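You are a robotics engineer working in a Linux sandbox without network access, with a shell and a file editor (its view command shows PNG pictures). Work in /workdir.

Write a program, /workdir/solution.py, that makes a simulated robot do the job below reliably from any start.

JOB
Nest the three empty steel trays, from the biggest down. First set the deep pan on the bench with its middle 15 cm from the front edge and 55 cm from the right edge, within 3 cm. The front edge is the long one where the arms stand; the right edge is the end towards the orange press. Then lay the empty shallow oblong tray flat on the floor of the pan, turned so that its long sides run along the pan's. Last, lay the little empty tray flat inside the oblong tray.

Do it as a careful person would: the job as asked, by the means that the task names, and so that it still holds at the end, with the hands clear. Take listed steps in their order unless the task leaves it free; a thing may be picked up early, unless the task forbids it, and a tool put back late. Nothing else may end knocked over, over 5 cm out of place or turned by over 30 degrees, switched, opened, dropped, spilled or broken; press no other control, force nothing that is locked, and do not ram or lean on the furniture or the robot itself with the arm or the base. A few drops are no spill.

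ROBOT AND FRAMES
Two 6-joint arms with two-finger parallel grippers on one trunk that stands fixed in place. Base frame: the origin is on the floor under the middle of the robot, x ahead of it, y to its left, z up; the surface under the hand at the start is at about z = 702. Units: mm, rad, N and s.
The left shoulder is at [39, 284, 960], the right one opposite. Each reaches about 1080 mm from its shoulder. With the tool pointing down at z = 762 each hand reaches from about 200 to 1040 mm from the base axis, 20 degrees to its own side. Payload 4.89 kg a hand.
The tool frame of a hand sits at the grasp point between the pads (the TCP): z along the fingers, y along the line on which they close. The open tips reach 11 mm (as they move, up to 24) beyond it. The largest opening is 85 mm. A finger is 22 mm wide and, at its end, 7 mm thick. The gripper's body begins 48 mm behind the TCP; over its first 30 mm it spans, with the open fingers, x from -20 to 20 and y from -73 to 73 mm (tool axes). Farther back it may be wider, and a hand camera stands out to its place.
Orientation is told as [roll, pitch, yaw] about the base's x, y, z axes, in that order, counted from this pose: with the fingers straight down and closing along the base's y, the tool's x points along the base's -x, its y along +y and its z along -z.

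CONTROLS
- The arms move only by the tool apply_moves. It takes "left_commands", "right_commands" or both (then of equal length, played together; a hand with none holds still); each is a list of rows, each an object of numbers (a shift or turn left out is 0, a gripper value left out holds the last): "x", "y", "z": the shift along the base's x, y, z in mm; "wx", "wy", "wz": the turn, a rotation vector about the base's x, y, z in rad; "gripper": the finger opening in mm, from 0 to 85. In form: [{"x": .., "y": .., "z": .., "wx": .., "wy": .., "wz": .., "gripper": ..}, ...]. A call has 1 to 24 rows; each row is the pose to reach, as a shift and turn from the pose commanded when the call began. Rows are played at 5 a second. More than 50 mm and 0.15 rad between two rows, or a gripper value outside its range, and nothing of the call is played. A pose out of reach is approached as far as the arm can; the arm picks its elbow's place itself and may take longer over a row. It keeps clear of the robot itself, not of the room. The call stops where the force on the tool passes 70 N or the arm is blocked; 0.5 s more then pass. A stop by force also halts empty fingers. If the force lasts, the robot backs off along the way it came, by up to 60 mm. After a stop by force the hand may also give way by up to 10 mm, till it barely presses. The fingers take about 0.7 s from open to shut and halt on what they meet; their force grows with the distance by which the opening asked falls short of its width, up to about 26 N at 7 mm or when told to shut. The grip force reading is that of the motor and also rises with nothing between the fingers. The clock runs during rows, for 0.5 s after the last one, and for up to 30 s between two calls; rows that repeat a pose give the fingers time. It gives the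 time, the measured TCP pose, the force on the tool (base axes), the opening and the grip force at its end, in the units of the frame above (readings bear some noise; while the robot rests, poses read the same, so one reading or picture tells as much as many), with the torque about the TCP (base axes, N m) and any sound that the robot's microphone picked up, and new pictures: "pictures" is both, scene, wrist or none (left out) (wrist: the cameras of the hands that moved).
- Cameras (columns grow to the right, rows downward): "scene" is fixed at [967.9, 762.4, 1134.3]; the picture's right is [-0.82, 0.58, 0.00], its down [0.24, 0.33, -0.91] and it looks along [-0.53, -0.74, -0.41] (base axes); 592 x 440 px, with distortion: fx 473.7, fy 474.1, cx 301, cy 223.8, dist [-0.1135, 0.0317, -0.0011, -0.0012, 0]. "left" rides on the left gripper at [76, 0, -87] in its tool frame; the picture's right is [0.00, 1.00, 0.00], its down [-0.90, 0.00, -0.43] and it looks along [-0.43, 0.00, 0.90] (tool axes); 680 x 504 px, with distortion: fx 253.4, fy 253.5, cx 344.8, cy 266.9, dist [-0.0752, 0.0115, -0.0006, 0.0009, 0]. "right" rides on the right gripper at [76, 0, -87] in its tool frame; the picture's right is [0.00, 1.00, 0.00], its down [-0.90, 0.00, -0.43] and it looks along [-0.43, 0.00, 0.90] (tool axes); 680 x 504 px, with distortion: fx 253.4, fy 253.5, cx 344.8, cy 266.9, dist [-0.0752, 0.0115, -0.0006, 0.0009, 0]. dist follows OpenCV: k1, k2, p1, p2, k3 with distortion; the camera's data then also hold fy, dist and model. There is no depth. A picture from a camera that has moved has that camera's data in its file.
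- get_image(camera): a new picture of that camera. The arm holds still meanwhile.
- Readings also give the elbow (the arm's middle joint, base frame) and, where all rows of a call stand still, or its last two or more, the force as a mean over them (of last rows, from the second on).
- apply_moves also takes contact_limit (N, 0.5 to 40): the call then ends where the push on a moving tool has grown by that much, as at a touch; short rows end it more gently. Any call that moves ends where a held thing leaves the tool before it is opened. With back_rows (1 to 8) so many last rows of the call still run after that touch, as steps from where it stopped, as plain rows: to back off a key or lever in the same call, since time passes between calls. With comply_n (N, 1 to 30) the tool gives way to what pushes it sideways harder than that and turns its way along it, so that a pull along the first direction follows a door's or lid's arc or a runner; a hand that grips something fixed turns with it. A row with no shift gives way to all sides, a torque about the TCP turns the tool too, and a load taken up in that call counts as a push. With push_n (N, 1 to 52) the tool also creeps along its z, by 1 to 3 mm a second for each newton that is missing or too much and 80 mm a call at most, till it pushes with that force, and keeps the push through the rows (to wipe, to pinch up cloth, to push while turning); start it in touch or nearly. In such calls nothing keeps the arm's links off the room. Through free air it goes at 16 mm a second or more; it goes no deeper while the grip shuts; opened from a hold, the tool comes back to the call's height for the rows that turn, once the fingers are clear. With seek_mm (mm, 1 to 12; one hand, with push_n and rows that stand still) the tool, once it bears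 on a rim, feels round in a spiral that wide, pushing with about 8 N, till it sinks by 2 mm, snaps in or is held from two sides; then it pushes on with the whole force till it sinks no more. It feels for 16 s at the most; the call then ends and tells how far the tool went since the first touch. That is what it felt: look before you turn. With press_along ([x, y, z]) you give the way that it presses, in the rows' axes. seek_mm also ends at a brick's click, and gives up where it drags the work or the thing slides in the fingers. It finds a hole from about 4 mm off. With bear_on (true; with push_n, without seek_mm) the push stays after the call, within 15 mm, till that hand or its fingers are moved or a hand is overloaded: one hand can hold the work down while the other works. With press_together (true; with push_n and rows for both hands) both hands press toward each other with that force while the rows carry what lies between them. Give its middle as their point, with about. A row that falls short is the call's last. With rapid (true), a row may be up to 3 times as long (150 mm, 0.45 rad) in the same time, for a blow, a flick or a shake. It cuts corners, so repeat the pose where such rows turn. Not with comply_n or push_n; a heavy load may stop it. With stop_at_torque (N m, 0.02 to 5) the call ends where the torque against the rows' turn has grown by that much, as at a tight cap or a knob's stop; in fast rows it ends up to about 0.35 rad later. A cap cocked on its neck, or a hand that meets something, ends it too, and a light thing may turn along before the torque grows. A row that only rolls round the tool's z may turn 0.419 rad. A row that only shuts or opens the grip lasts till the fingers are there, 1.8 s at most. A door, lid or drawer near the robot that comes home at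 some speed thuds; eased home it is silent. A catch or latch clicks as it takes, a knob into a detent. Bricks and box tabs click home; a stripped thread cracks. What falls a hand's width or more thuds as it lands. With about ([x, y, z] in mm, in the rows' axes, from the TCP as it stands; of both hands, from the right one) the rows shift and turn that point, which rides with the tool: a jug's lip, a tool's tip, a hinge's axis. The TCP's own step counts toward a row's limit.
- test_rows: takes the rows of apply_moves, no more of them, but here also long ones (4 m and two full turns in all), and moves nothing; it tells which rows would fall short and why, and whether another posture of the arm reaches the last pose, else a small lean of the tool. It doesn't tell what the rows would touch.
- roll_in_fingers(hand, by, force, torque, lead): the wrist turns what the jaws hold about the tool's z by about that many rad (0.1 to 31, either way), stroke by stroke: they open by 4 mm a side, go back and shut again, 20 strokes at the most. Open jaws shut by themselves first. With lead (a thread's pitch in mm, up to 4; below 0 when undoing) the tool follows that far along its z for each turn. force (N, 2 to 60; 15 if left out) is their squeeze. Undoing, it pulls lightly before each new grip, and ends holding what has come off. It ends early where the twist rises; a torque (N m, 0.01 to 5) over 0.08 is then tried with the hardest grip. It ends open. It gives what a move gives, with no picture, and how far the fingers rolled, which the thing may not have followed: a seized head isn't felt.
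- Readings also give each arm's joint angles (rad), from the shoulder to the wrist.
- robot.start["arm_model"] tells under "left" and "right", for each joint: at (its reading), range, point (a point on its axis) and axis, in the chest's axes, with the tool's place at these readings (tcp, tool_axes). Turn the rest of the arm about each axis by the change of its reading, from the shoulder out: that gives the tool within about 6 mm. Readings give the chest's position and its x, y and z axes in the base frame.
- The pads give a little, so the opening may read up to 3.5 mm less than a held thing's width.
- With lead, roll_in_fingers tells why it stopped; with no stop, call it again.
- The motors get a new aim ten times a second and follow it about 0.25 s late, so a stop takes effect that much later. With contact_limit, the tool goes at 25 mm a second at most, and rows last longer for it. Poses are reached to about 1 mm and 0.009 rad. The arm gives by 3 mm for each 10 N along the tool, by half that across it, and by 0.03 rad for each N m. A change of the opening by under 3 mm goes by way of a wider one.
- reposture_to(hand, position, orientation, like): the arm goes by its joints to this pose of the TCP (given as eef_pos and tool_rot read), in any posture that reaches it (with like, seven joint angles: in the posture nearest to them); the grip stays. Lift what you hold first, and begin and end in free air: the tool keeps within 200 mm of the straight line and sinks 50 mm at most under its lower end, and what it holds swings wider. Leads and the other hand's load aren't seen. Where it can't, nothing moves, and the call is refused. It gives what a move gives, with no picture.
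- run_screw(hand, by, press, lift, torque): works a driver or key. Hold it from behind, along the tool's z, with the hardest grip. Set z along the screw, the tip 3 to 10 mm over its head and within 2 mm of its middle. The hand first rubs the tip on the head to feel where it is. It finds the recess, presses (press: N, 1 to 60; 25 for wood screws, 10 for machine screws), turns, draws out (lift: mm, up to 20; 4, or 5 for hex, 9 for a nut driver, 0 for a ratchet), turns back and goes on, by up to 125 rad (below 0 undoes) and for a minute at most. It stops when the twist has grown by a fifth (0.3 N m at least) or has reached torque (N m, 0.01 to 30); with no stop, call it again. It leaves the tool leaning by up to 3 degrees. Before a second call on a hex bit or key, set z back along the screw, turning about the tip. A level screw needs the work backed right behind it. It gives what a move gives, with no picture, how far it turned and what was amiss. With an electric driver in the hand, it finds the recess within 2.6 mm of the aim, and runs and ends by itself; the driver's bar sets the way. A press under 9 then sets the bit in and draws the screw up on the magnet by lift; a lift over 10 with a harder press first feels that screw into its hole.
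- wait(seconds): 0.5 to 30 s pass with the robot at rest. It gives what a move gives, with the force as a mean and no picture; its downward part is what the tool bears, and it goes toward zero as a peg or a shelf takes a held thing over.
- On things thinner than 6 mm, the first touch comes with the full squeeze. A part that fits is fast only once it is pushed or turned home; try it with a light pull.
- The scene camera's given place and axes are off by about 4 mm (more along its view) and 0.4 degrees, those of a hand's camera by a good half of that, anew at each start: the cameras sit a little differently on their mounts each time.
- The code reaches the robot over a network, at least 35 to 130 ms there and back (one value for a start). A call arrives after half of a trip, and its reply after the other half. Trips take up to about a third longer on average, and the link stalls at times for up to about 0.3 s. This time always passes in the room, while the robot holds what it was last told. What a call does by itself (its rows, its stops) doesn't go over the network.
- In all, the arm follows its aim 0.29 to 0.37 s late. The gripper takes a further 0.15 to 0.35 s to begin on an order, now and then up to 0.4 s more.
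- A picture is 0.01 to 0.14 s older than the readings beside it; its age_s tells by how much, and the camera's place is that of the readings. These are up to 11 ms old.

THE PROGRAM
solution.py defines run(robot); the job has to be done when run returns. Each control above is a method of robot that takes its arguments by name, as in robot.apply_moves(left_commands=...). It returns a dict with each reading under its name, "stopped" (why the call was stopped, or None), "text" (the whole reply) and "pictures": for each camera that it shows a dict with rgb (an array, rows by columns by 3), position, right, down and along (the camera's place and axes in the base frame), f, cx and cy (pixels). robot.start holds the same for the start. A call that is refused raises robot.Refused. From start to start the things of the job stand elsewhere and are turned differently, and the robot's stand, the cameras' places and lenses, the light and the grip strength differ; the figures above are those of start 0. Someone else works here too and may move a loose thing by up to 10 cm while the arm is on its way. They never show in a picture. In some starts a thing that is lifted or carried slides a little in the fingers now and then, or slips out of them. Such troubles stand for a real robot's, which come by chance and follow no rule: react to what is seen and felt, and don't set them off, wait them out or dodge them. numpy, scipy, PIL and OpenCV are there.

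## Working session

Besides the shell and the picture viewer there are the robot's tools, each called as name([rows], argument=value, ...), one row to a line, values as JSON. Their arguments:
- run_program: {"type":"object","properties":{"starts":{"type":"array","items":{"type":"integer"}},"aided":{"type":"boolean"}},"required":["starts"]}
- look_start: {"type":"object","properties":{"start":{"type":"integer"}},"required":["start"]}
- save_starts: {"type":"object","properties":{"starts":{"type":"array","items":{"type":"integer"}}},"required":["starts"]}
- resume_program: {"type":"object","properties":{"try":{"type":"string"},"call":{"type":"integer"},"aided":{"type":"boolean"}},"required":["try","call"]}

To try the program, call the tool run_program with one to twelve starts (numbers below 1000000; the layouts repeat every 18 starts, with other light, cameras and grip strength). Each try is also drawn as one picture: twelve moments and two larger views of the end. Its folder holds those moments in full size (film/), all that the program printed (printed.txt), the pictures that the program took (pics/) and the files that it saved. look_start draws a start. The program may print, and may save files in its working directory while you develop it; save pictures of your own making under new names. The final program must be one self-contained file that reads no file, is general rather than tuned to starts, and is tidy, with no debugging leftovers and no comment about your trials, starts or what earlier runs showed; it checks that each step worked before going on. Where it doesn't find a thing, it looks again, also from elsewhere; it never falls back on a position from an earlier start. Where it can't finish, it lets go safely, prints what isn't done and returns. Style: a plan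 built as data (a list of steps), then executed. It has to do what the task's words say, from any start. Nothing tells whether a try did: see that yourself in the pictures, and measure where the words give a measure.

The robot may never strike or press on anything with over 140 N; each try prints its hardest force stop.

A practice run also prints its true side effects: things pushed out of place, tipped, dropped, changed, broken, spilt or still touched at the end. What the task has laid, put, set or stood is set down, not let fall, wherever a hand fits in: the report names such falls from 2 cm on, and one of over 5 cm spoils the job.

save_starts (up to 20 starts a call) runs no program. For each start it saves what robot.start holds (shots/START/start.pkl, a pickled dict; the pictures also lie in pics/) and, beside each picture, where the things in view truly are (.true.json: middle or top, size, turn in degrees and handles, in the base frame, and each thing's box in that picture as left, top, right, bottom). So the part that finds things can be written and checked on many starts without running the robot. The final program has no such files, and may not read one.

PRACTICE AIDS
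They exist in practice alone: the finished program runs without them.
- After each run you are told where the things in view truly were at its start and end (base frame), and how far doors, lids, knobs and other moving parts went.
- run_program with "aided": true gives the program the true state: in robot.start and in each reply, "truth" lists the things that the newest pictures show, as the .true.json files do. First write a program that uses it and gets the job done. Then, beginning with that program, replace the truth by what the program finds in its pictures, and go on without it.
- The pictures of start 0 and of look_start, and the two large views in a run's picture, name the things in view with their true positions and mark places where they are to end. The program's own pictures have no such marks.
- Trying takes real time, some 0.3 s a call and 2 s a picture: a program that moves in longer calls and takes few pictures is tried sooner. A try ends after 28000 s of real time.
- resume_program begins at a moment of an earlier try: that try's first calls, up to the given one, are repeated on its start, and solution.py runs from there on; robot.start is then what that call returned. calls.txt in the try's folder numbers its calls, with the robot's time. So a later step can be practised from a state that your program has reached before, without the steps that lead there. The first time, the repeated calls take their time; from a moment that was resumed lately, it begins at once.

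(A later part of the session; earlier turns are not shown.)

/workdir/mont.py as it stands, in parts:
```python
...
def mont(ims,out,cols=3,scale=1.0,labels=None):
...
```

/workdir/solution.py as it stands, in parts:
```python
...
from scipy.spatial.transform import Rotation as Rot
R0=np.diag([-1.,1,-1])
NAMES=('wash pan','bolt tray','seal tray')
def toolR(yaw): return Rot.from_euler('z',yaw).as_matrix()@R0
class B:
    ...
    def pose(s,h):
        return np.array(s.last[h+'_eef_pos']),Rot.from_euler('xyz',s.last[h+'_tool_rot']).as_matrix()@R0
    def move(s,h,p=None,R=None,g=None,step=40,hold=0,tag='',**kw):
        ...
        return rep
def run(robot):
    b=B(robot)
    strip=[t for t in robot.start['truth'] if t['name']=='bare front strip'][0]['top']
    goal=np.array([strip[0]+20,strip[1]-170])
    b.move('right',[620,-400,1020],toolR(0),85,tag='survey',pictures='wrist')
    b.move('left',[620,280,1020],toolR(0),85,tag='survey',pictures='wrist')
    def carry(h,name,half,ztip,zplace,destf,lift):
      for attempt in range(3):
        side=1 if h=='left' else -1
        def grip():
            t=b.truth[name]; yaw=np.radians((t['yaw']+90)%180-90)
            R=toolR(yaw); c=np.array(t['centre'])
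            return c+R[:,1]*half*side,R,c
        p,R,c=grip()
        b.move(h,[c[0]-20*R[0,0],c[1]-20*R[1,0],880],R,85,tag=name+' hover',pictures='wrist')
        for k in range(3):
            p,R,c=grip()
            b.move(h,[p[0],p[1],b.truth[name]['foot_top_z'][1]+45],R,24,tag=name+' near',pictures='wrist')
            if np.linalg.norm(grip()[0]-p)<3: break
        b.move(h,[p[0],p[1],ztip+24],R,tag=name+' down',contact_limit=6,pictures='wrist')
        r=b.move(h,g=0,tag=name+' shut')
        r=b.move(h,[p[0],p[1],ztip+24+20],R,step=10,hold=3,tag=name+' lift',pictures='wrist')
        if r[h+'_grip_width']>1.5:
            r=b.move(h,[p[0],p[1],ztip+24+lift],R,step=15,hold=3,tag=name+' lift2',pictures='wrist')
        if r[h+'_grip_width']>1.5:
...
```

run_program(starts=[1,2,3,4], aided=true)

```text
start 1: the program ran to its end; ended at 96 s after 48 calls; force stops 0; side effects: none; picture: runs/003_start1/film.png
truly, at the start (base frame, mm): wash pan middle [596.0, 251.0, 727.0], turned 180.0 degrees; bare front strip top [620.0, 50.0, 702.0], turned 180.0 degrees; bolt tray middle [638.0, 516.0, 712.0], turned -76.0 degrees; wash pan top [596.0, 251.0, 705.0], turned 180.0 degrees; seal tray middle [561.0, -473.0, 709.0], turned -89.0 degrees; bolt tray top [638.0, 516.0, 705.0], turned -76.0 degrees; cam bearing cap middle [813.0, 309.0, 713.0], turned 179.0 degrees; cam bearing cap middle [817.0, 267.0, 713.0], turned 179.0 degrees; cam bearing cap middle [818.0, 351.0, 713.0], turned -179.0 degrees; cam bearing cap middle [815.0, 225.0, 713.0], turned 180.0 degrees; cam bearing cap middle [816.0, 393.0, 713.0], turned -178.0 degrees; spring retainer middle [920.0, 291.0, 710.0], turned 180.0 degrees; spring retainer middle [919.0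, 337.0, 710.0], turned 180.0 degrees; spring retainer middle [919.0, 389.0, 710.0], turned 180.0 degrees; spring retainer middle [960.0, 290.0, 710.0], turned 180.0 degrees; spring retainer middle [919.0, 439.0, 710.0], turned 180.0 degrees
truly, at the end (base frame, mm): wash pan middle [641.0, -120.0, 727.0], turned 180.0 degrees; bare front strip top [620.0, 50.0, 702.0], turned 180.0 degrees; bolt tray middle [639.0, -121.0, 716.0], turned 0.0 degrees; wash pan top [641.0, -120.0, 705.0], turned 180.0 degrees; seal tray middle [637.0, -121.0, 717.0], turned 0.0 degrees; bolt tray top [639.0, -121.0, 709.0], turned 0.0 degrees; cam bearing cap middle [815.0, 225.0, 713.0], turned 180.0 degrees; cam bearing cap middle [817.0, 267.0, 713.0], turned 179.0 degrees; cam bearing cap middle [813.0, 309.0, 713.0], turned 179.0 degrees; cam bearing cap middle [818.0, 351.0, 713.0], turned -179.0 degrees; cam bearing cap middle [816.0, 393.0, 713.0], turned -178.0 degrees; spring retainer middle [920.0, 291.0, 710.0], turned 180.0 degrees; spring retainer middle [919.0, 337.0, 710.0], turned 180.0 degrees; spring retainer middle [919.0, 389.0, 710.0], turned 180.0 degrees; spring retainer middle [960.0, 290.0, 710.0], turned 180.0 degrees; cream rag middle [1002.0, -21.0, 838.0]
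truly, parts that move: second valve guide slides from 0 (shut) to 1 (open) mm: 0 at the start, 0 to 0 on the way, 0 at the end; third valve guide slides from 0 (shut) to 1 (open) mm: 0 at the start, 0 to 0 on the way, 0 at the end; fourth valve guide slides from 0 (shut) to 1 (open) mm: 0 at the start, 0 to 0 on the way, 0 at the end; fifth valve guide slides from 0 (shut) to 1 (open) mm: 0 at the start, 0 to 0 on the way, 0 at the end; sixth valve guide slides from 0 (shut) to 1 (open) mm: 0 at the start, 0 to 0 on the way, 0 at the end
60.1, -493.9, 880.5] err [-1.2 -0.9  0.5] [0.006, 0.002, -1.555] F [0.0, -0.1, 1.0] M [0.02, -0.01, -0.01] w 85.6 0.0 
seal tray near right 69.5 [519.8, -475.4, 761.9] err [-0.2 -1.7  0.9] [0.0, 0.004, -1.553] F [-0.8, 0.2, -0.5] M [0.04, -0.05, 0.0] w 23.7 0.1 
seal tray down right 71.4 [520.1, -474.8, 732.0] err [ 0.1 -1.1  1. ] [0.0, 0.004, -1.553] F [-0.3, 0.4, 0.0] M [0.02, 0.03, 0.0] w 23.7 0.0 
seal tray shut right 72.8 [520.1, -474.7, 731.9] err [ 0.1 -1.   0.9] [0.0, 0.004, -1.553] F [0.1, 0.2, 0.2] M [0.03, -0.03, -0.01] w 2.7 17.4 
seal tray lift right 74.5 [520.8, -474.0, 751.7] err [ 0.8 -0.3  0.7] [-0.002, 0.004, -1.553] F [0.0, -0.2, -0.8] M [0.06, 0.08, -0.02] w 2.7 17.4 
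       seal tray [562.0, -472.0, 728.0] -89.0 1 [720.0, 736.0]
seal tray lift2 right 76.6 [518.7, -474.4, 805.3] err [-1.3 -0.7 -0.7] [-0.002, 0.004, -1.553] F [1.2, -0.2, -1.2] M [0.01, 0.05, 0.01] w 2.7 17.5 
       seal tray [560.0, -473.0, 782.0] -89.0 1 [774.0, 789.0]
seal tray carry right 80.3 [638.2, -163.3, 805.6] err [-0.8 -1.3 -0.4] [-0.003, 0.0, -0.001] F [-0.8, 0.2, -0.9] M [-0.05, 0.0, 0.0] w 3.3 17.9 
       seal tray [637.0, -122.0, 782.0] 0.0 1 [773.0, 790.0]
seal tray place right 84.0 [638.1, -162.2, 740.0] err [-0.9 -0.2  4. ] [-0.002, 0.002, -0.001] F [1.1, 0.1, -0.8] M [-0.01, 0.06, 0.0] w 3.0 17.6 stopped in row 14 (right hand): the force on the tool changed by as much as was asked; the commanded pose now lies on the row's line, as far along as 
       seal tray [637.0, -121.0, 717.0] 0.0 0 [710.0, 724.0]
seal tray open right 85.5 [638.1, -162.2, 740.0] err [0. 0. 0.] [-0.002, 0.002, -0.001] F [0.2, 0.1, 0.5] M [0.02, 0.0, -0.03] w 10.2 0.0 
seal tray up right 87.2 [639.3, -162.4, 799.7] err [ 0.3 -0.4 -0.3] [-0.002, 0.0, -0.001] F [-0.3, 0.2, -0.5] M [-0.01, -0.01, -0.02] w 10.2 0.1 
seal tray check right 89.0 [659.7, -120.2, 891.0] err [0.7 0.8 1. ] [0.005, -0.003, -0.002] F [0.4, -0.6, -0.2] M [0.0, -0.01, 0.0] w 84.9 0.0 
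pre left 90.9 [621.2, 246.1, 740.2] err [ 1.2 -3.9  0.2] [0.002, 0.004, 0.003] F [-0.1, 0.8, 0.6] M [0.01, 0.0, 0.03] w 0.0 14.3 
touch left 94.6 [621.2, 248.6, 725.9] err [ 1.2 -1.4 10.9] [0.0, 0.002, 0.003] F [0.0, 0.4, 0.5] M [0.01, 0.01, 0.01] w 0.0 14.2 stopped in row 16 (left hand): the force on the tool changed by as much as was asked; the commanded pose now lies on the row's line, as far along as t
pre left 95.7 [620.9, 249.5, 799.7] err [ 0.9 -0.5 -0.3] [0.0, 0.0, 0.003] F [0.4, 0.6, 0.9] M [0.0, 0.04, -0.01] w 0.0 13.8

start 2: the program ran to its end; ended at 98 s after 47 calls; force stops 0; side effects: none; picture: runs/003_start2/film.png
truly, at the start (base frame, mm): wash pan middle [547.0, 172.0, 727.0], turned 180.0 degrees; bare front strip top [570.0, 100.0, 702.0], turned 180.0 degrees; bolt tray middle [526.0, 450.0, 712.0], turned -146.0 degrees; wash pan top [547.0, 172.0, 705.0], turned 180.0 degrees; seal tray middle [590.0, -334.0, 709.0], turned 145.0 degrees; bolt tray top [526.0, 450.0, 705.0], turned -146.0 degrees; cam bearing cap middle [763.0, 359.0, 713.0], turned 179.0 degrees; cam bearing cap middle [768.0, 317.0, 713.0], turned 179.0 degrees; cam bearing cap middle [768.0, 401.0, 713.0], turned -179.0 degrees; cam bearing cap middle [765.0, 275.0, 713.0], turned 180.0 degrees; cam bearing cap middle [766.0, 443.0, 713.0], turned -178.0 degrees; spring retainer middle [871.0, 341.0, 710.0], turned 180.0 degrees; spring retainer middle [869.0, 387.0, 710.0], turned 180.0 degrees; spring retainer middle [869.0, 439.0, 710.0], turned 180.0 degrees; spring retainer middle [869.0, 489.0, 710.0], turned 180.0 degrees; spring retainer middle [910.0, 340.0, 710.0], turned 180.0 degrees
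truly, at the end (base frame, mm): wash pan middle [590.0, -66.0, 727.0], turned 180.0 degrees; bare front strip top [570.0, 100.0, 702.0], turned 180.0 degrees; bolt tray middle [586.0, -72.0, 716.0], turned 180.0 degrees; wash pan top [590.0, -66.0, 705.0], turned 180.0 degrees; seal tray middle [592.0, -71.0, 717.0], turned -180.0 degrees; bolt tray top [586.0, -72.0, 709.0], turned 180.0 degrees; cam bearing cap middle [765.0, 275.0, 713.0], turned 180.0 degrees; cam bearing cap middle [768.0, 317.0, 713.0], turned 179.0 degrees; cam bearing cap middle [763.0, 359.0, 713.0], turned 179.0 degrees; cam bearing cap middle [768.0, 401.0, 713.0], turned -179.0 degrees; cam bearing cap middle [766.0, 443.0, 713.0], turned -178.0 degrees; spring retainer middle [871.0, 341.0, 710.0], turned 180.0 degrees; spring retainer middle [869.0, 387.0, 710.0], turned 180.0 degrees; spring retainer middle [869.0, 439.0, 710.0], turned 180.0 degrees; cream rag middle [952.0, 29.0, 838.0]; spring retainer middle [910.0, 390.0, 710.0], turned 180.0 degrees
truly, parts that move: second valve guide slides from 0 (shut) to 1 (open) mm: 0 at the start, 0 to 0 on the way, 0 at the end; third valve guide slides from 0 (shut) to 1 (open) mm: 0 at the start, 0 to 0 on the way, 0 at the end; fourth valve guide slides from 0 (shut) to 1 (open) mm: 0 at the start, 0 to 0 on the way, 0 at the end; fifth valve guide slides from 0 (shut) to 1 (open) mm: 0 at the start, 0 to 0 on the way, 0 at the end; sixth valve guide slides from 0 (shut) to 1 (open) mm: 0 at the start, 0 to 0 on the way, 0 at the end
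01, 0.0, -0.01] w 23.8 0.0 
seal tray down right 75.3 [581.1, -107.6, 737.9] err [-2.9 -0.6  6.9] [-0.005, 0.001, -0.004] F [0.6, -0.4, 0.9] M [0.02, -0.04, -0.01] w 23.8 0.0 stopped in row 1 (right hand): the force on the tool changed by as much as was asked; the commanded pose now lies on the row's line, as far along as t
seal tray shut right 76.6 [581.0, -107.4, 738.4] err [-0.1  0.2  0.5] [-0.005, 0.001, -0.004] F [-0.6, 0.0, 1.3] M [0.0, -0.01, 0.02] w 2.8 30.9 
       seal tray [584.0, -67.0, 717.0] 180.0 0 [710.0, 724.0]
seal tray lift right 78.3 [585.9, -107.5, 750.6] err [ 1.9 -0.5 -0.4] [0.0, -0.003, 0.005] F [0.2, -0.3, -1.8] M [-0.03, -0.01, 0.01] w 2.8 31.6 
       seal tray [589.0, -66.0, 729.0] -180.0 0 [722.0, 736.0]
seal tray lift2 right 80.4 [585.6, -106.8, 807.2] err [1.6 0.2 1.2] [0.0, -0.002, 0.005] F [0.1, -1.2, -1.9] M [0.0, 0.02, 0.0] w 2.8 31.0 
       seal tray [589.0, -66.0, 786.0] -180.0 0 [778.0, 793.0]
seal tray carry right 81.9 [588.3, -112.4, 806.8] err [2.3 0.6 0.8] [0.0, -0.003, 0.005] F [-0.6, -0.1, -0.5] M [-0.05, 0.01, 0.0] w 2.8 31.6 
       seal tray [591.0, -71.0, 785.0] -180.0 0 [778.0, 793.0]
seal tray place right 85.7 [588.9, -112.0, 738.4] err [2.9 1.  2.4] [0.002, -0.002, 0.005] F [-0.5, 0.5, -0.1] M [-0.04, 0.03, -0.05] w 2.8 31.7 stopped in row 14 (right hand): the force on the tool changed by as much as was asked; the commanded pose now lies on the row's line, as far along as 
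       seal tray [592.0, -71.0, 717.0] -180.0 0 [710.0, 724.0]
seal tray open right 87.0 [588.8, -112.0, 738.4] err [-0.1  0.   0. ] [0.002, -0.002, 0.005] F [0.4, -0.7, -0.5] M [0.01, -0.03, 0.01] w 9.7 0.1 
seal tray up right 88.7 [585.5, -112.4, 799.3] err [-0.5  0.6 -0.7] [0.002, -0.002, 0.005] F [-0.2, -0.9, -1.8] M [0.04, 0.01, 0.0] w 9.7 0.0 
seal tray check right 90.6 [607.6, -72.6, 886.9] err [ 1.6 -0.6 -3.1] [0.001, -0.004, -0.002] F [-1.3, 0.2, -0.6] M [-0.01, -0.04, 0.01] w 84.4 0.1 
pre left 92.5 [565.6, 302.0, 740.8] err [-4.4  2.   0.8] [0.0, -0.001, -0.003] F [-0.2, 0.3, -0.4] M [0.03, 0.01, -0.02] w 0.0 26.9 
touch left 96.4 [567.5, 299.7, 725.9] err [-2.5 -0.3 10.9] [0.0, -0.001, -0.003] F [-0.3, 0.2, -0.3] M [0.04, 0.03, 0.01] w 0.0 27.3 stopped in row 16 (left hand): the force on the tool changed by as much as was asked; the commanded pose now lies on the row's line, as far along as t
pre left 97.5 [569.4, 299.2, 799.6] err [-0.6 -0.8 -0.4] [0.0, -0.003, -0.003] F [-0.9, 0.5, 0.4] M [-0.01, -0.02, -0.02] w 0.0 26.9

start 3: the program ran to its end; ended at 87 s after 40 calls; force stops 0; side effects: none; picture: runs/003_start3/film.png
truly, at the start (base frame, mm): wash pan middle [558.0, 74.0, 727.0], turned -180.0 degrees; bare front strip top [570.0, 0.0, 702.0], turned -180.0 degrees; bolt tray middle [542.0, 363.0, 712.0], turned 30.0 degrees; wash pan top [558.0, 74.0, 705.0], turned -180.0 degrees; seal tray middle [494.0, -513.0, 709.0], turned 128.0 degrees; bolt tray top [542.0, 363.0, 705.0], turned 30.0 degrees; cam bearing cap middle [767.0, 217.0, 713.0], turned 179.0 degrees; cam bearing cap middle [763.0, 259.0, 713.0], turned 179.0 degrees; cam bearing cap middle [765.0, 175.0, 713.0], turned 180.0 degrees; cam bearing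 cap middle [768.0, 301.0, 713.0], turned -179.0 degrees; wire hook middle [760.0, -475.0, 704.0], turned -155.0 degrees; cam bearing cap middle [765.0, 343.0, 713.0], turned -178.0 degrees; spring retainer middle [870.0, 242.0, 710.0], turned -180.0 degrees; spring retainer middle [868.0, 288.0, 710.0], turned -180.0 degrees; spring retainer middle [868.0, 340.0, 710.0], turned -180.0 degrees; spring retainer middle [910.0, 241.0, 710.0], turned -180.0 degrees
truly, at the end (base frame, mm): wash pan middle [590.0, -166.0, 727.0], turned 180.0 degrees; bare front strip top [570.0, 0.0, 702.0], turned -180.0 degrees; bolt tray middle [592.0, -173.0, 716.0], turned 0.0 degrees; wash pan top [590.0, -166.0, 705.0], turned 180.0 degrees; seal tray middle [593.0, -173.0, 717.0], turned 180.0 degrees; bolt tray top [592.0, -173.0, 709.0], turned 0.0 degrees; cam bearing cap middle [765.0, 175.0, 713.0], turned 180.0 degrees; cam bearing cap middle [767.0, 217.0, 713.0], turned 179.0 degrees; cam bearing cap middle [763.0, 259.0, 713.0], turned 179.0 degrees; cam bearing cap middle [768.0, 301.0, 713.0], turned -179.0 degrees; cam bearing cap middle [765.0, 343.0, 713.0], turned -178.0 degrees; spring retainer middle [870.0, 242.0, 710.0], turned -180.0 degrees; spring retainer middle [868.0, 288.0, 710.0], turned -180.0 degrees; spring retainer middle [868.0, 340.0, 710.0], turned -180.0 degrees; spring retainer middle [910.0, 241.0, 710.0], turned -180.0 degrees; cream rag middle [952.0, -71.0, 838.0]
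truly, parts that move: second valve guide slides from 0 (shut) to 1 (open) mm: 0 at the start, 0 to 0 on the way, 0 at the end; third valve guide slides from 0 (shut) to 1 (open) mm: 0 at the start, 0 to 0 on the way, 0 at the end; fourth valve guide slides from 0 (shut) to 1 (open) mm: 0 at the start, 0 to 0 on the way, 0 at the end; seventh valve guide slides from 0 (shut) to 1 (open) mm: 0 at the start, 0 to 0 on the way, 0 at the end; fifth valve guide slides from 0 (shut) to 1 (open) mm: 0 at the start, 0 to 0 on the way, 0 at the end; sixth valve guide slides from 0 (shut) to 1 (open) mm: 0 at the start, 0 to 0 on the way, 0 at the end
 -0.02, -0.03] w 85.2 0.1 
seal tray near right 60.6 [460.3, -538.2, 760.7] err [-1.4  0.  -0.3] [0.0, -0.002, -0.906] F [0.4, 0.0, 0.3] M [0.0, -0.02, 0.0] w 24.5 0.1 
seal tray down right 62.5 [460.5, -537.9, 730.2] err [-1.2  0.3 -0.8] [0.0, -0.002, -0.906] F [0.5, 1.0, 0.0] M [-0.02, 0.0, 0.05] w 24.5 0.1 
seal tray shut right 64.0 [460.6, -537.9, 730.2] err [-1.1  0.3 -0.8] [0.0, 0.0, -0.906] F [-0.7, -0.4, -0.1] M [-0.05, -0.03, -0.01] w 2.6 37.1 
       seal tray [494.0, -514.0, 709.0] 128.0 0 [702.0, 716.0]
seal tray lift right 65.8 [460.2, -538.0, 750.2] err [-1.5  0.2 -0.8] [-0.001, -0.002, -0.906] F [-0.3, -0.4, -1.3] M [-0.02, 0.03, 0.01] w 2.6 37.1 
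       seal tray [493.0, -514.0, 729.0] 128.0 0 [722.0, 736.0]
seal tray lift2 right 67.9 [460.8, -537.6, 805.4] err [-0.9  0.6 -0.6] [-0.001, -0.002, -0.906] F [-0.1, -0.4, -1.3] M [0.02, 0.07, 0.01] w 2.6 36.9 
       seal tray [494.0, -514.0, 784.0] 128.0 0 [777.0, 791.0]
seal tray carry right 71.6 [590.8, -215.4, 805.6] err [-1.2 -1.4 -0.4] [0.0, 0.003, 0.0] F [-0.1, 1.4, -0.5] M [-0.06, 0.04, -0.01] w 3.2 37.6 
       seal tray [592.0, -175.0, 777.0] 180.0 2 [768.0, 787.0]
seal tray place right 75.1 [591.7, -213.7, 743.3] err [-0.3  0.3  7.3] [0.002, -0.001, -0.002] F [-0.3, -0.1, 0.8] M [-0.02, 0.0, -0.01] w 2.7 37.2 stopped in row 14 (right hand): the force on the tool changed by as much as was asked; the commanded pose now lies on the row's line, as far along as 
       seal tray [593.0, -173.0, 717.0] 180.0 0 [710.0, 724.0]
seal tray open right 76.7 [591.6, -213.7, 743.2] err [-0.1  0.  -0.1] [0.002, -0.001, -0.002] F [0.4, -1.6, -0.4] M [0.03, -0.01, 0.02] w 9.8 0.0 
seal tray up right 78.2 [591.9, -214.7, 799.6] err [-0.1 -0.7 -0.4] [0.002, -0.001, -0.002] F [-0.5, 0.0, -0.6] M [-0.01, 0.0, 0.04] w 9.8 0.2 
seal tray check right 80.1 [610.9, -173.4, 890.4] err [-1.1 -0.4  0.4] [0.0, 0.0, -0.002] F [-0.6, -0.2, 0.9] M [-0.03, 0.0, 0.0] w 84.7 0.0 
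pre left 82.0 [569.5, 201.0, 739.5] err [-0.5  1.  -0.5] [0.012, -0.006, 0.002] F [0.7, -0.4, 0.4] M [0.03, 0.0, 0.0] w 0.0 34.0 
touch left 85.9 [570.1, 200.4, 726.0] err [ 0.1  0.4 11. ] [0.011, -0.006, 0.002] F [-0.1, -0.3, 1.6] M [-0.01, -0.03, 0.0] w 0.0 34.1 stopped in row 17 (left hand): the force on the tool changed by as much as was asked; the commanded pose now lies on the row's line, as far along as t
pre left 87.0 [569.4, 200.1, 800.3] err [-0.6  0.1  0.3] [0.009, -0.007, 0.002] F [0.4, -0.6, -0.3] M [0.02, -0.01, -0.03] w 0.0 33.6

start 4: the program ran to its end; ended at 88 s after 40 calls; force stops 0; side effects: none; picture: runs/003_start4/film.png
truly, at the start (base frame, mm): wash pan middle [653.0, 204.0, 727.0], turned 180.0 degrees; bare front strip top [670.0, 50.0, 702.0], turned 180.0 degrees; bolt tray middle [633.0, 546.0, 712.0], turned 171.0 degrees; wash pan top [653.0, 204.0, 705.0], turned 180.0 degrees; seal tray middle [685.0, -464.0, 709.0], turned -73.0 degrees; bolt tray top [633.0, 546.0, 705.0], turned 171.0 degrees; cam bearing cap middle [863.0, 309.0, 713.0], turned 179.0 degrees; cam bearing cap middle [867.0, 267.0, 713.0], turned 179.0 degrees; cam bearing cap middle [868.0, 351.0, 713.0], turned -179.0 degrees; cam bearing cap middle [865.0, 225.0, 713.0], turned 180.0 degrees; cam bearing cap middle [866.0, 393.0, 713.0], turned -178.0 degrees; spring retainer middle [970.0, 291.0, 710.0], turned 180.0 degrees; spring retainer middle [969.0, 337.0, 710.0], turned 180.0 degrees; spring retainer middle [969.0, 389.0, 710.0], turned 180.0 degrees; spring retainer middle [969.0, 439.0, 710.0], turned 180.0 degrees; spring retainer middle [1010.0, 290.0, 710.0], turned 180.0 degrees
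truly, at the end (base frame, mm): wash pan middle [691.0, -114.0, 727.0], turned 180.0 degrees; bare front strip top [670.0, 50.0, 702.0], turned 180.0 degrees; bolt tray middle [691.0, -122.0, 716.0], turned -180.0 degrees; wash pan top [691.0, -114.0, 705.0], turned 180.0 degrees; seal tray middle [690.0, -122.0, 717.0], turned 0.0 degrees; bolt tray top [691.0, -122.0, 709.0], turned -180.0 degrees; cam bearing cap middle [865.0, 225.0, 713.0], turned 180.0 degrees; cam bearing cap middle [867.0, 267.0, 713.0], turned 179.0 degrees; cam bearing cap middle [863.0, 309.0, 713.0], turned 179.0 degrees; cam bearing cap middle [868.0, 351.0, 713.0], turned -179.0 degrees; cam bearing cap middle [866.0, 393.0, 713.0], turned -178.0 degrees; spring retainer middle [970.0, 291.0, 710.0], turned 180.0 degrees; spring retainer middle [969.0, 337.0, 710.0], turned 180.0 degrees; spring retainer middle [969.0, 389.0, 710.0], turned 180.0 degrees; spring retainer middle [1010.0, 290.0, 710.0], turned 180.0 degrees; cream rag middle [1052.0, -21.0, 838.0]
truly, parts that move: third valve guide slides from 0 (shut) to 1 (open) mm: 0 at the start, 0 to 0 on the way, 0 at the end; fourth valve guide slides from 0 (shut) to 1 (open) mm: 0 at the start, 0 to 0 on the way, 0 at the end; fifth valve guide slides from 0 (shut) to 1 (open) mm: 0 at the start, 0 to 0 on the way, 0 at the end
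err [-0.4  0.3  0.3] [-0.001, 0.0, -1.274] F [-0.1, -0.2, 0.5] M [0.0, 0.01, 0.02] w 85.1 0.0 
seal tray near right 61.3 [645.0, -476.7, 762.1] err [-0.8 -0.7  1.1] [-0.003, 0.002, -1.274] F [0.2, 0.0, 0.7] M [0.0, 0.05, -0.01] w 24.2 0.0 
seal tray down right 63.1 [646.2, -476.8, 732.0] err [ 0.4 -0.8  1. ] [-0.005, 0.002, -1.272] F [0.4, -0.3, 0.3] M [0.0, 0.0, 0.02] w 23.9 0.1 
seal tray shut right 64.6 [646.2, -476.9, 731.9] err [ 0.4 -0.9  0.9] [-0.005, 0.002, -1.274] F [0.6, -0.1, -0.6] M [0.03, -0.02, -0.02] w 2.9 23.0 
seal tray lift right 66.3 [645.6, -476.4, 751.3] err [-0.2 -0.4  0.3] [-0.007, 0.002, -1.272] F [-0.4, -0.2, -1.2] M [0.04, 0.02, -0.04] w 2.9 23.1 
       seal tray [685.0, -463.0, 728.0] -73.0 1 [720.0, 735.0]
seal tray lift2 right 68.4 [645.1, -475.7, 806.0] err [-0.7  0.3  0. ] [-0.007, 0.002, -1.272] F [-0.2, -0.5, -0.5] M [-0.02, 0.03, -0.04] w 2.9 23.5 
       seal tray [684.0, -463.0, 782.0] -73.0 1 [775.0, 790.0]
seal tray carry right 71.9 [690.2, -162.8, 805.9] err [-0.8  0.2 -0.1] [0.002, -0.002, -0.003] F [0.0, -0.3, 0.0] M [-0.01, -0.04, -0.03] w 2.9 23.9 
       seal tray [689.0, -122.0, 782.0] 0.0 1 [775.0, 790.0]
seal tray place right 75.6 [690.6, -162.7, 739.8] err [-0.4  0.3  3.8] [0.003, 0.0, -0.003] F [0.4, -0.1, 0.4] M [0.03, 0.01, 0.02] w 2.9 23.7 stopped in row 14 (right hand): the force on the tool changed by as much as was asked; the commanded pose now lies on the row's line, as far along as 
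       seal tray [690.0, -122.0, 717.0] 0.0 0 [710.0, 724.0]
seal tray open right 77.3 [690.6, -162.7, 739.8] err [0. 0. 0.] [0.003, 0.0, -0.003] F [-0.6, -0.8, 0.1] M [0.0, -0.01, -0.03] w 10.2 0.1 
seal tray up right 79.0 [691.3, -163.8, 800.1] err [ 0.3 -0.8  0.1] [-0.002, 0.003, 0.006] F [-0.4, 0.1, -0.1] M [0.0, 0.0, -0.02] w 10.2 0.1 
seal tray check right 80.8 [711.6, -121.8, 889.8] err [ 0.6  0.2 -0.2] [-0.004, -0.002, 0.005] F [-0.6, -0.1, 0.3] M [0.02, -0.02, 0.03] w 84.6 0.1 
pre left 82.7 [668.8, 248.4, 738.6] err [-1.2 -1.6 -1.4] [0.012, 0.003, 0.002] F [0.4, 0.1, 0.6] M [0.01, 0.01, -0.01] w 0.0 22.7 
touch left 86.5 [668.9, 249.1, 725.9] err [-1.1 -0.9 10.9] [0.011, 0.0, 0.002] F [-0.6, 0.0, 0.4] M [0.01, -0.02, -0.02] w 0.0 22.3 stopped in row 16 (left hand): the force on the tool changed by as much as was asked; the commanded pose now lies on the row's line, as far along as t
pre left 87.6 [670.1, 250.5, 799.6] err [ 0.1  0.5 -0.4] [0.011, -0.002, 0.002] F [0.1, 0.9, -0.5] M [0.0, 0.01, 0.0] w 0.0 22.5
```

```bash
cd /workdir; for s in 1 2; do echo == $s; grep -vE "hover|near|open|check|survey|^pre|touch|away| up " runs/003_start$s/printed.txt | sed -E 's/err \[[^]]*\] \[[^]]*\]//; s/: the force on.*//' | cut -c1-230 | head -48; done; for s in 3 4; do echo == $s; grep -E "^      |TEXT" runs/003_start$s/printed.txt | head -18|tail -15; done
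```

```text
== 1
       wash pan [596.0, 251.0, 727.0] 180.0 0 [702.0, 752.0]
       bolt tray [638.0, 516.0, 712.0] -76.0 0 [702.0, 722.0]
       seal tray [561.0, -473.0, 709.0] -89.0 0 [702.0, 716.0]
wash pan down left 9.1 [595.7, 335.4, 746.3]  F [-0.6, 0.2, 0.3] M [0.0, 0.01, -0.04] w 23.6 0.0 
wash pan shut left 10.6 [595.6, 335.3, 746.4]  F [0.0, -0.6, 0.1] M [-0.04, 0.1, -0.02] w 2.9 17.5 
       wash pan [596.0, 252.0, 727.0] 180.0 0 [702.0, 752.0]
wash pan lift left 12.3 [596.1, 334.8, 766.2]  F [0.2, 1.0, -4.7] M [0.46, 0.01, 0.01] w 2.8 17.7 
       wash pan [596.0, 251.0, 745.0] 180.0 1 [718.0, 772.0]
wash pan lift2 left 13.8 [594.6, 334.3, 776.2]  F [0.3, -0.2, -5.6] M [0.49, 0.03, 0.01] w 2.8 17.7 
       wash pan [595.0, 251.0, 755.0] 180.0 1 [728.0, 783.0]
wash pan carry left 17.7 [639.8, -35.3, 776.9]  F [1.0, -0.1, -5.3] M [0.46, 0.0, -0.01] w 2.8 18.1 
       wash pan [640.0, -119.0, 756.0] 180.0 1 [729.0, 783.0]
wash pan place left 20.0 [640.3, -35.1, 746.6]  F [0.7, -0.3, -3.9] M [0.26, -0.08, -0.02] w 2.8 18.0 stopped in row 7 (left hand)
       wash pan [640.0, -119.0, 727.0] 180.0 0 [702.0, 752.0]
       wash pan [641.0, -120.0, 727.0] 180.0 0 [702.0, 752.0]
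bolt tray down left 32.5 [702.3, 531.4, 732.1]  F [0.2, -0.7, -0.8] M [-0.02, -0.03, -0.01] w 23.9 0.0 
bolt tray shut left 34.0 [702.3, 531.4, 732.1]  F [1.3, -0.1, 0.4] M [-0.05, 0.03, 0.05] w 3.2 17.5 
bolt tray lift left 35.7 [702.3, 531.3, 751.5]  F [-0.4, -0.7, -2.4] M [0.06, -0.18, -0.01] w 3.2 18.0 
       bolt tray [638.0, 516.0, 728.0] -76.0 2 [715.0, 742.0]
bolt tray lift2 left 37.8 [701.2, 532.2, 806.1]  F [-1.0, 0.3, -2.3] M [0.02, -0.18, -0.01] w 3.2 17.9 
       bolt tray [637.0, 517.0, 783.0] -76.0 3 [770.0, 796.0]
bolt tray carry left 43.6 [640.4, -60.9, 806.6]  F [1.1, 0.1, -0.9] M [0.02, 0.01, -0.01] w 0.0 18.1 stopped in row 23 (left hand): the held thing left the tool; the commanded pose is now the measured one
       bolt tray [639.0, -121.0, 716.0] 0.0 0 [706.0, 726.0]
lost left 45.1 [639.7, -60.7, 948.9]  F [-0.1, 0.3, -0.5] M [-0.01, 0.03, 0.02] w 85.0 0.1 
bolt tray down left 49.0 [638.4, -55.8, 770.2]  F [0.4, -1.7, -0.3] M [-0.05, -0.01, -0.02] w 23.6 0.0 stopped in row 1 (left hand)
bolt tray shut left 50.3 [639.4, -55.3, 770.2]  F [-0.2, 0.3, -0.6] M [0.0, 0.0, 0.02] w 0.1 17.9 
bolt tray lift left 52.0 [639.6, -54.5, 751.3]  F [-0.4, 0.6, 0.5] M [0.01, 0.01, 0.0] w 0.1 18.2 
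lost left 53.7 [639.5, -54.2, 951.6]  F [0.5, -0.6, -0.5] M [0.03, 0.01, -0.04] w 85.1 0.2 
bolt tray down left 57.5 [640.8, -53.9, 775.2]  F [-0.4, -0.9, 3.4] M [0.03, 0.0, 0.0] w 23.8 0.1 stopped in row 1 (left hand)
bolt tray shut left 58.8 [640.5, -54.0, 774.3]  F [-0.7, 0.1, 0.9] M [0.0, 0.0, -0.03] w 0.0 17.8 
bolt tray lift left 60.7 [637.7, -54.8, 749.5]  F [-0.5, 0.5, 2.7] M [-0.03, 0.0, 0.0] w 0.0 11.9 
lost left 62.4 [637.0, -55.6, 947.8]  F [0.6, 0.1, -1.0] M [-0.01, 0.01, -0.04] w 84.5 0.2 
seal tray down right 71.4 [520.1, -474.8, 732.0]  F [-0.3, 0.4, 0.0] M [0.02, 0.03, 0.0] w 23.7 0.0 
seal tray shut right 72.8 [520.1, -474.7, 731.9]  F [0.1, 0.2, 0.2] M [0.03, -0.03, -0.01] w 2.7 17.4 
seal tray lift right 74.5 [520.8, -474.0, 751.7]  F [0.0, -0.2, -0.8] M [0.06, 0.08, -0.02] w 2.7 17.4 
       seal tray [562.0, -472.0, 728.0] -89.0 1 [720.0, 736.0]
seal tray lift2 right 76.6 [518.7, -474.4, 805.3]  F [1.2, -0.2, -1.2] M [0.01, 0.05, 0.01] w 2.7 17.5 
       seal tray [560.0, -473.0, 782.0] -89.0 1 [774.0, 789.0]
seal tray carry right 80.3 [638.2, -163.3, 805.6]  F [-0.8, 0.2, -0.9] M [-0.05, 0.0, 0.0] w 3.3 17.9 
       seal tray [637.0, -122.0, 782.0] 0.0 1 [773.0, 790.0]
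seal tray place right 84.0 [638.1, -162.2, 740.0]  F [1.1, 0.1, -0.8] M [-0.01, 0.06, 0.0] w 3.0 17.6 stopped in row 14 (right hand)
       seal tray [637.0, -121.0, 717.0] 0.0 0 [710.0, 724.0]
== 2
       wash pan [547.0, 172.0, 727.0] 180.0 0 [702.0, 752.0]
       bolt tray [526.0, 450.0, 712.0] -146.0 0 [702.0, 722.0]
       seal tray [590.0, -334.0, 709.0] 145.0 0 [702.0, 716.0]
wash pan down left 9.9 [545.7, 253.3, 743.6]  F [-0.8, -0.2, -0.2] M [0.01, 0.0, -0.01] w 24.5 0.1 
wash pan shut left 11.6 [545.8, 253.4, 743.5]  F [0.3, 0.9, 0.2] M [0.0, 0.02, 0.02] w 3.1 31.5 
       wash pan [547.0, 170.0, 727.0] 180.0 0 [702.0, 752.0]
wash pan lift left 13.3 [545.7, 255.2, 764.1]  F [-0.2, -0.8, -5.9] M [0.46, -0.01, -0.01] w 3.2 31.9 
       wash pan [547.0, 172.0, 746.0] 180.0 1 [719.0, 773.0]
wash pan lift2 left 14.8 [546.3, 255.3, 774.7]  F [0.2, -0.9, -5.9] M [0.49, -0.01, 0.0] w 3.2 31.7 
       wash pan [548.0, 172.0, 757.0] 180.0 1 [731.0, 784.0]
wash pan carry left 18.0 [585.6, 11.4, 777.1]  F [0.0, -0.4, -5.9] M [0.47, -0.01, 0.01] w 3.2 32.0 
       wash pan [587.0, -72.0, 759.0] 180.0 1 [733.0, 786.0]
wash pan place left 20.1 [589.1, 13.9, 744.7]  F [0.3, -0.3, -4.9] M [0.29, 0.03, 0.03] w 2.8 31.7 
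       wash pan [590.0, -70.0, 728.0] 180.0 0 [702.0, 753.0]
       wash pan [590.0, -70.0, 727.0] 180.0 0 [702.0, 752.0]
bolt tray down left 32.4 [490.6, 503.5, 729.9]  F [-0.6, 0.4, 2.2] M [-0.03, -0.03, -0.01] w 24.4 0.1 stopped in row 1 (left hand)
bolt tray shut left 34.0 [490.6, 503.9, 730.1]  F [-0.5, -1.0, 9.6] M [-0.11, 0.25, -0.02] w 2.9 31.1 
       bolt tray [527.0, 449.0, 712.0] -146.0 0 [702.0, 722.0]
bolt tray lift left 35.9 [487.6, 506.0, 751.9]  F [-0.4, -0.7, -2.5] M [0.16, 0.08, -0.03] w 2.9 31.6 
       bolt tray [524.0, 451.0, 733.0] -146.0 1 [721.0, 744.0]
bolt tray lift2 left 38.0 [486.7, 506.7, 809.0]  F [-0.2, -0.9, -3.6] M [0.19, 0.06, 0.0] w 2.9 32.3 
       bolt tray [523.0, 451.0, 790.0] -146.0 1 [779.0, 801.0]
bolt tray carry left 43.0 [589.5, -6.9, 811.1]  F [0.4, 0.7, -3.3] M [0.22, 0.0, 0.01] w 3.1 31.9 
       bolt tray [588.0, -73.0, 792.0] 180.0 1 [781.0, 803.0]
bolt tray place left 46.8 [587.8, -9.4, 735.0]  F [0.3, -0.3, -1.2] M [0.14, 0.08, 0.01] w 2.9 31.8 
       bolt tray [586.0, -75.0, 716.0] 180.0 0 [706.0, 727.0]
       wash pan [590.0, -66.0, 727.0] 180.0 0 [702.0, 752.0]
       bolt tray [586.0, -72.0, 716.0] 180.0 0 [706.0, 726.0]
seal tray down right 60.1 [564.7, -368.5, 733.3]  F [0.7, -0.5, -0.6] M [-0.05, -0.05, -0.02] w 23.5 0.2 
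seal tray shut right 61.6 [564.7, -368.5, 733.4]  F [-0.4, 0.1, 1.9] M [-0.03, -0.01, 0.02] w 2.7 31.2 
       seal tray [589.0, -336.0, 709.0] 145.0 0 [702.0, 716.0]
seal tray lift right 63.4 [566.6, -368.0, 752.7]  F [0.7, -0.2, -0.8] M [-0.03, 0.03, -0.01] w 2.7 31.6 
       seal tray [591.0, -335.0, 728.0] 145.0 1 [720.0, 735.0]
seal tray lift2 right 65.5 [566.1, -367.1, 806.8]  F [-0.2, -0.4, -0.7] M [-0.05, 0.02, -0.02] w 2.7 31.1 
       seal tray [590.0, -334.0, 782.0] 145.0 1 [774.0, 790.0]
seal tray carry right 68.6 [583.6, -117.1, 807.9]  F [0.5, 0.1, -0.1] M [-0.01, -0.02, 0.02] w 0.0 28.8 stopped in row 12 (right hand): the held thing left the tool; the commanded pose is now the measured one
       seal tray [584.0, -66.0, 717.0] -180.0 0 [710.0, 724.0]
lost right 70.1 [582.3, -115.3, 952.4]  F [0.2, -0.5, 1.0] M [0.01, 0.02, -0.01] w 84.9 0.1 
seal tray down right 75.3 [581.1, -107.6, 737.9]  F [0.6, -0.4, 0.9] M [0.02, -0.04, -0.01] w 23.8 0.0 stopped in row 1 (right hand)
seal tray shut right 76.6 [581.0, -107.4, 738.4]  F [-0.6, 0.0, 1.3] M [0.0, -0.01, 0.02] w 2.8 30.9 
       seal tray [584.0, -67.0, 717.0] 180.0 0 [710.0, 724.0]
seal tray lift right 78.3 [585.9, -107.5, 750.6]  F [0.2, -0.3, -1.8] M [-0.03, -0.01, 0.01] w 2.8 31.6 
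       seal tray [589.0, -66.0, 729.0] -180.0 0 [722.0, 736.0]
seal tray lift2 right 80.4 [585.6, -106.8, 807.2]  F [0.1, -1.2, -1.9] M [0.0, 0.02, 0.0] w 2.8 31.0 
       seal tray [589.0, -66.0, 786.0] -180.0 0 [778.0, 793.0]
seal tray carry right 81.9 [588.3, -112.4, 806.8]  F [-0.6, -0.1, -0.5] M [-0.05, 0.01, 0.0] w 2.8 31.6 
       seal tray [591.0, -71.0, 785.0] -180.0 0 [778.0, 793.0]
seal tray place right 85.7 [588.9, -112.0, 738.4]  F [-0.5, 0.5, -0.1] M [-0.04, 0.03, -0.05] w 2.8 31.7 stopped in row 14 (right hand)
== 3
       wash pan [572.0, 157.0, 727.0] -180.0 0 [702.0, 752.0]
       wash pan [571.0, 158.0, 746.0] 180.0 1 [719.0, 773.0]
       wash pan [572.0, 157.0, 755.0] 180.0 1 [729.0, 782.0]
       wash pan [590.0, -169.0, 756.0] 180.0 1 [729.0, 782.0]
       wash pan [590.0, -170.0, 727.0] 180.0 0 [702.0, 752.0]
       bolt tray [542.0, 364.0, 712.0] 30.0 0 [702.0, 722.0]
       bolt tray [543.0, 364.0, 731.0] 30.0 1 [719.0, 743.0]
       bolt tray [543.0, 364.0, 786.0] 30.0 1 [774.0, 798.0]
       bolt tray [593.0, -176.0, 784.0] 0.0 1 [772.0, 796.0]
       bolt tray [592.0, -176.0, 716.0] 0.0 0 [706.0, 726.0]
       wash pan [590.0, -166.0, 727.0] 180.0 0 [702.0, 752.0]
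       bolt tray [592.0, -173.0, 716.0] 0.0 0 [706.0, 726.0]
       seal tray [494.0, -514.0, 709.0] 128.0 0 [702.0, 716.0]
       seal tray [493.0, -514.0, 729.0] 128.0 0 [722.0, 736.0]
       seal tray [494.0, -514.0, 784.0] 128.0 0 [777.0, 791.0]
== 4
       wash pan [667.0, 147.0, 727.0] 180.0 0 [702.0, 752.0]
       wash pan [668.0, 147.0, 745.0] 180.0 1 [718.0, 772.0]
       wash pan [668.0, 148.0, 756.0] 180.0 1 [728.0, 783.0]
       wash pan [691.0, -120.0, 755.0] 180.0 1 [728.0, 782.0]
       wash pan [691.0, -120.0, 727.0] 180.0 0 [702.0, 752.0]
       bolt tray [633.0, 546.0, 730.0] 171.0 2 [718.0, 742.0]
       bolt tray [633.0, 546.0, 785.0] 171.0 2 [773.0, 797.0]
       bolt tray [690.0, -126.0, 786.0] -180.0 2 [773.0, 798.0]
       bolt tray [691.0, -126.0, 716.0] -180.0 0 [706.0, 726.0]
       wash pan [691.0, -114.0, 727.0] 180.0 0 [702.0, 752.0]
       bolt tray [691.0, -122.0, 716.0] -180.0 0 [706.0, 726.0]
       seal tray [685.0, -463.0, 728.0] -73.0 1 [720.0, 735.0]
       seal tray [684.0, -463.0, 782.0] -73.0 1 [775.0, 790.0]
       seal tray [689.0, -122.0, 782.0] 0.0 1 [775.0, 790.0]
       seal tray [690.0, -122.0, 717.0] 0.0 0 [710.0, 724.0]
```

```bash
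cd /workdir; python3 - <<'E'
s=open('solution.py').read()
head=s[:s.index('def run(robot)')]
head=head.replace("R0=np.diag","import builtins\n_f=open('log.txt','w')\ndef print(*a): builtins.print(*a,file=_f,flush=True)\nR0=np.diag",1)
open('devhead.py','w').write(head)
open('solution.py','w').write(head+'''
def run(robot):
    b=B(robot)
    c=np.array(b.truth['wash pan']['centre'])
    b.move('left',[c[0],c[1],850],toolR(0),0,pictures='wrist')
    for z in [760,748,744,742,740,738,736,734,732]:
        c=np.array(b.truth['wash pan']['centre'])
        b.move('left',[c[0],c[1]-40,z],step=20)
        b.move('left',[c[0],c[1]-(78 if z>738 else 68),z],step=3,hold=2,pictures='wrist')
        c=np.array(b.truth['wash pan']['centre']); p=b.pose('left')[0]
        print('PROFILE z',p[2],'from tip',752-(p[2]-24),'half thickness',round(p[1]-(c[1]-82),1))
    b.move('left',[c[0],c[1],760],step=20)
    for g in (0,6,8,10,14):
        b.move('left',g=g,tag='open%d'%g)
    b.move('left',[c[0],c[1],900],step=20,g=0)
    b.move('right',[c[0],c[1]-250,960],Rot.from_euler('x',1.0).as_matrix()@toolR(0),85,pictures='wrist')
''')
E
```

```text
(no output)
```

run_program(starts=[7], aided=true)

```text
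start 7: the program ran to its end; ended at 56 s after 27 calls; force stops 0; side effects: none; picture: runs/004_start7/film.png
truly, at the start (base frame, mm): wash pan middle [625.0, 162.0, 727.0], turned 180.0 degrees; bare front strip top [620.0, 50.0, 702.0], turned 180.0 degrees; bolt tray middle [607.0, 567.0, 712.0], turned -98.0 degrees; wash pan top [625.0, 162.0, 705.0], turned 180.0 degrees; seal tray middle [582.0, -502.0, 709.0], turned 79.0 degrees; bolt tray top [607.0, 567.0, 705.0], turned -98.0 degrees; cam bearing cap middle [815.0, 225.0, 713.0], turned 180.0 degrees; cam bearing cap middle [817.0, 267.0, 713.0], turned 179.0 degrees; cam bearing cap middle [813.0, 309.0, 713.0], turned 179.0 degrees; cam bearing cap middle [818.0, 351.0, 713.0], turned -179.0 degrees
truly, at the end (base frame, mm): wash pan middle [626.0, 110.0, 727.0], turned -180.0 degrees; bare front strip top [620.0, 50.0, 702.0], turned 180.0 degrees; bolt tray middle [607.0, 567.0, 712.0], turned -98.0 degrees; wash pan top [626.0, 110.0, 705.0], turned -180.0 degrees; seal tray middle [582.0, -502.0, 709.0], turned 79.0 degrees; bolt tray top [607.0, 567.0, 705.0], turned -98.0 degrees; cam bearing cap middle [815.0, 225.0, 713.0], turned 180.0 degrees; cam bearing cap middle [817.0, 267.0, 713.0], turned 179.0 degrees; cam bearing cap middle [813.0, 309.0, 713.0], turned 179.0 degrees; cam bearing cap middle [818.0, 351.0, 713.0], turned -179.0 degrees; cam bearing cap middle [816.0, 393.0, 713.0], turned -178.0 degrees; spring retainer middle [920.0, 291.0, 710.0], turned 180.0 degrees; cream rag middle [1002.0, -21.0, 838.0]; spring retainer middle [919.0, 337.0, 710.0], turned 180.0 degrees; spring retainer middle [960.0, 290.0, 710.0], turned 180.0 degrees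; spring retainer middle [919.0, 389.0, 710.0], turned 180.0 degrees
```

```bash
cd /workdir; d=$(ls -d runs/*_start7|tail -1); grep -E "PROFILE|^open" $d/log.txt | cut -c1-200; tail -1 $d/log.txt
```

```text
PROFILE z 760.4 from tip 15.600000000000023 half thickness 12.5
PROFILE z 748.7 from tip 27.299999999999955 half thickness 12.9
PROFILE z 745.2 from tip 30.799999999999955 half thickness 12.5
PROFILE z 742.2 from tip 33.799999999999955 half thickness 13.2
PROFILE z 740.3 from tip 35.700000000000045 half thickness 13.2
PROFILE z 737.7 from tip 38.299999999999955 half thickness 14.2
PROFILE z 736.4 from tip 39.60000000000002 half thickness 15.5
PROFILE z 735.7 from tip 40.299999999999955 half thickness 17.6
PROFILE z 734.0 from tip 42.0 half thickness 20.0
open0 left 45.9 [626.0, 109.7, 759.4] err [ 0.  -0.3 -0.6] [0.0, 0.0, 0.0] F [-0.6, 0.7, 0.0] M [0.03, 0.03, 0.0] w 0.0 25.1 
open6 left 47.3 [626.0, 109.7, 759.4] err [ 0.  -0.3 -0.6] [0.0, 0.0, 0.0] F [0.2, 0.4, 0.0] M [0.0, -0.01, -0.01] w 6.2 0.0 
open8 left 48.9 [626.0, 109.7, 759.4] err [ 0.  -0.3 -0.6] [0.0, 0.0, 0.0] F [0.0, -0.6, -0.5] M [0.03, 0.02, 0.0] w 8.1 0.0 
open10 left 50.4 [626.0, 109.7, 759.4] err [ 0.  -0.3 -0.6] [0.0, 0.0, 0.0] F [0.6, -0.4, 0.1] M [-0.01, 0.0, 0.0] w 9.9 0.0 
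open14 left 51.7 [626.0, 109.7, 759.4] err [ 0.  -0.3 -0.6] [0.0, 0.0, 0.0] F [-0.5, -0.3, 0.3] M [0.02, -0.01, -0.02] w 14.1 0.1 
 right 56.2 [626.4, -139.4, 960.7] err [0.4 0.6 0.7] [1.0, -0.005, -0.002] F [0.4, -1.1, 0.0] M [0.04, 0.02, 0.03] w 85.2 0.0 
```

```bash
cd /workdir; cat > data.py <<'E'
import pickle,glob,json,numpy as np
NAMES={'wash pan':'pan','bolt tray':'oblong','seal tray':'little'}
def items(pattern=None):
    """(tag, camera name, picture, truth dict, reply)"""
    if pattern is None or pattern=='shots':
        for d in sorted(glob.glob('shots/*'),key=lambda s:int(s.split('/')[1])):
            st=pickle.load(open(d+'/start.pkl','rb')); T={}
            for c in('scene','left','right'):
                for t in json.load(open(f'{d}/pics/000_{c}.true.json'))['things']:
                    if t['name'] in NAMES and 'centre' in t: T[NAMES[t['name']]]=t
                    if t['name']=='bare front strip': T['strip']=t
            for c in('left','right'): yield d+c,c,st['pictures'][c],T,st
        if pattern: return
    for f in sorted(glob.glob(pattern or 'runs/*/r*.pkl')):
        if '/r000' in f: continue
        r=pickle.load(open(f,'rb')); T={}
        for t in r.get('truth',[]):
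            if t['name'] in NAMES and 'centre' in t: T[NAMES[t['name']]]=t
            if t['name']=='bare front strip': T['strip']=t
        for c,p in r['pictures'].items():
            if c!='scene': yield f,c,p,T,r
E
cat > t1.py <<'E'
import numpy as np,cv2
from data import *; from mont import mont
SZ={'pan':(210,170,50),'oblong':(185,135,20),'little':(100,85,14)}
def proj(p,X):
    Q=(X-p['position'])@np.array([p['right'],p['down'],p['along']]).T
    x,y=Q[...,0]/Q[...,2],Q[...,1]/Q[...,2]; r=x*x+y*y;k1,k2,p1,p2,k3=p['dist']
    g=1+r*(k1+r*k2)
    return (x*g+2*p1*x*y+p2*(r+2*x*x))*p['f']+p['cx'],(y*g+p1*(r+2*y*y)+2*p2*x*y)*p['fy']+p['cy']
ims=[];L=[]
for tag,c,p,T,r in items('runs/003_start[24]/r*.pkl'):
    for n in SZ:
        key={'pan':'wash_pan','oblong':'bolt_tray','little':'seal_tray'}[n]
        if n in T and (key+'_hover' in tag or key+'_near' in tag or (key+'_check' in tag)):
            t=T[n]; a=np.radians(t['yaw']); s=(SZ[n][0]+40)/380
            v,u=np.mgrid[-190:190,-160:160]*s
            X=np.dstack([t['centre'][0]+v*np.cos(a)-u*np.sin(a),t['centre'][1]+v*np.sin(a)+u*np.cos(a),0*u+t['foot_top_z'][1]])
            x,y=proj(p,X); im=cv2.remap(p['rgb'],x.astype('f'),y.astype('f'),cv2.INTER_CUBIC)
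            for sx in(-1,1):
              for sy in(-1,1):
                a,b=int(160+sx*SZ[n][1]/2/s),int(190+sy*SZ[n][0]/2/s)
                im[b,a]=im[b,160]=im[190,a]=(255,0,0); im[b,157:164]=im[187:194,a]=(255,0,0)
            ims.append(im);L.append(tag[9:])
mont(ims[:18],'z.png',6,1,L)
E
python3 t1.py
```

```text
(no output)
```

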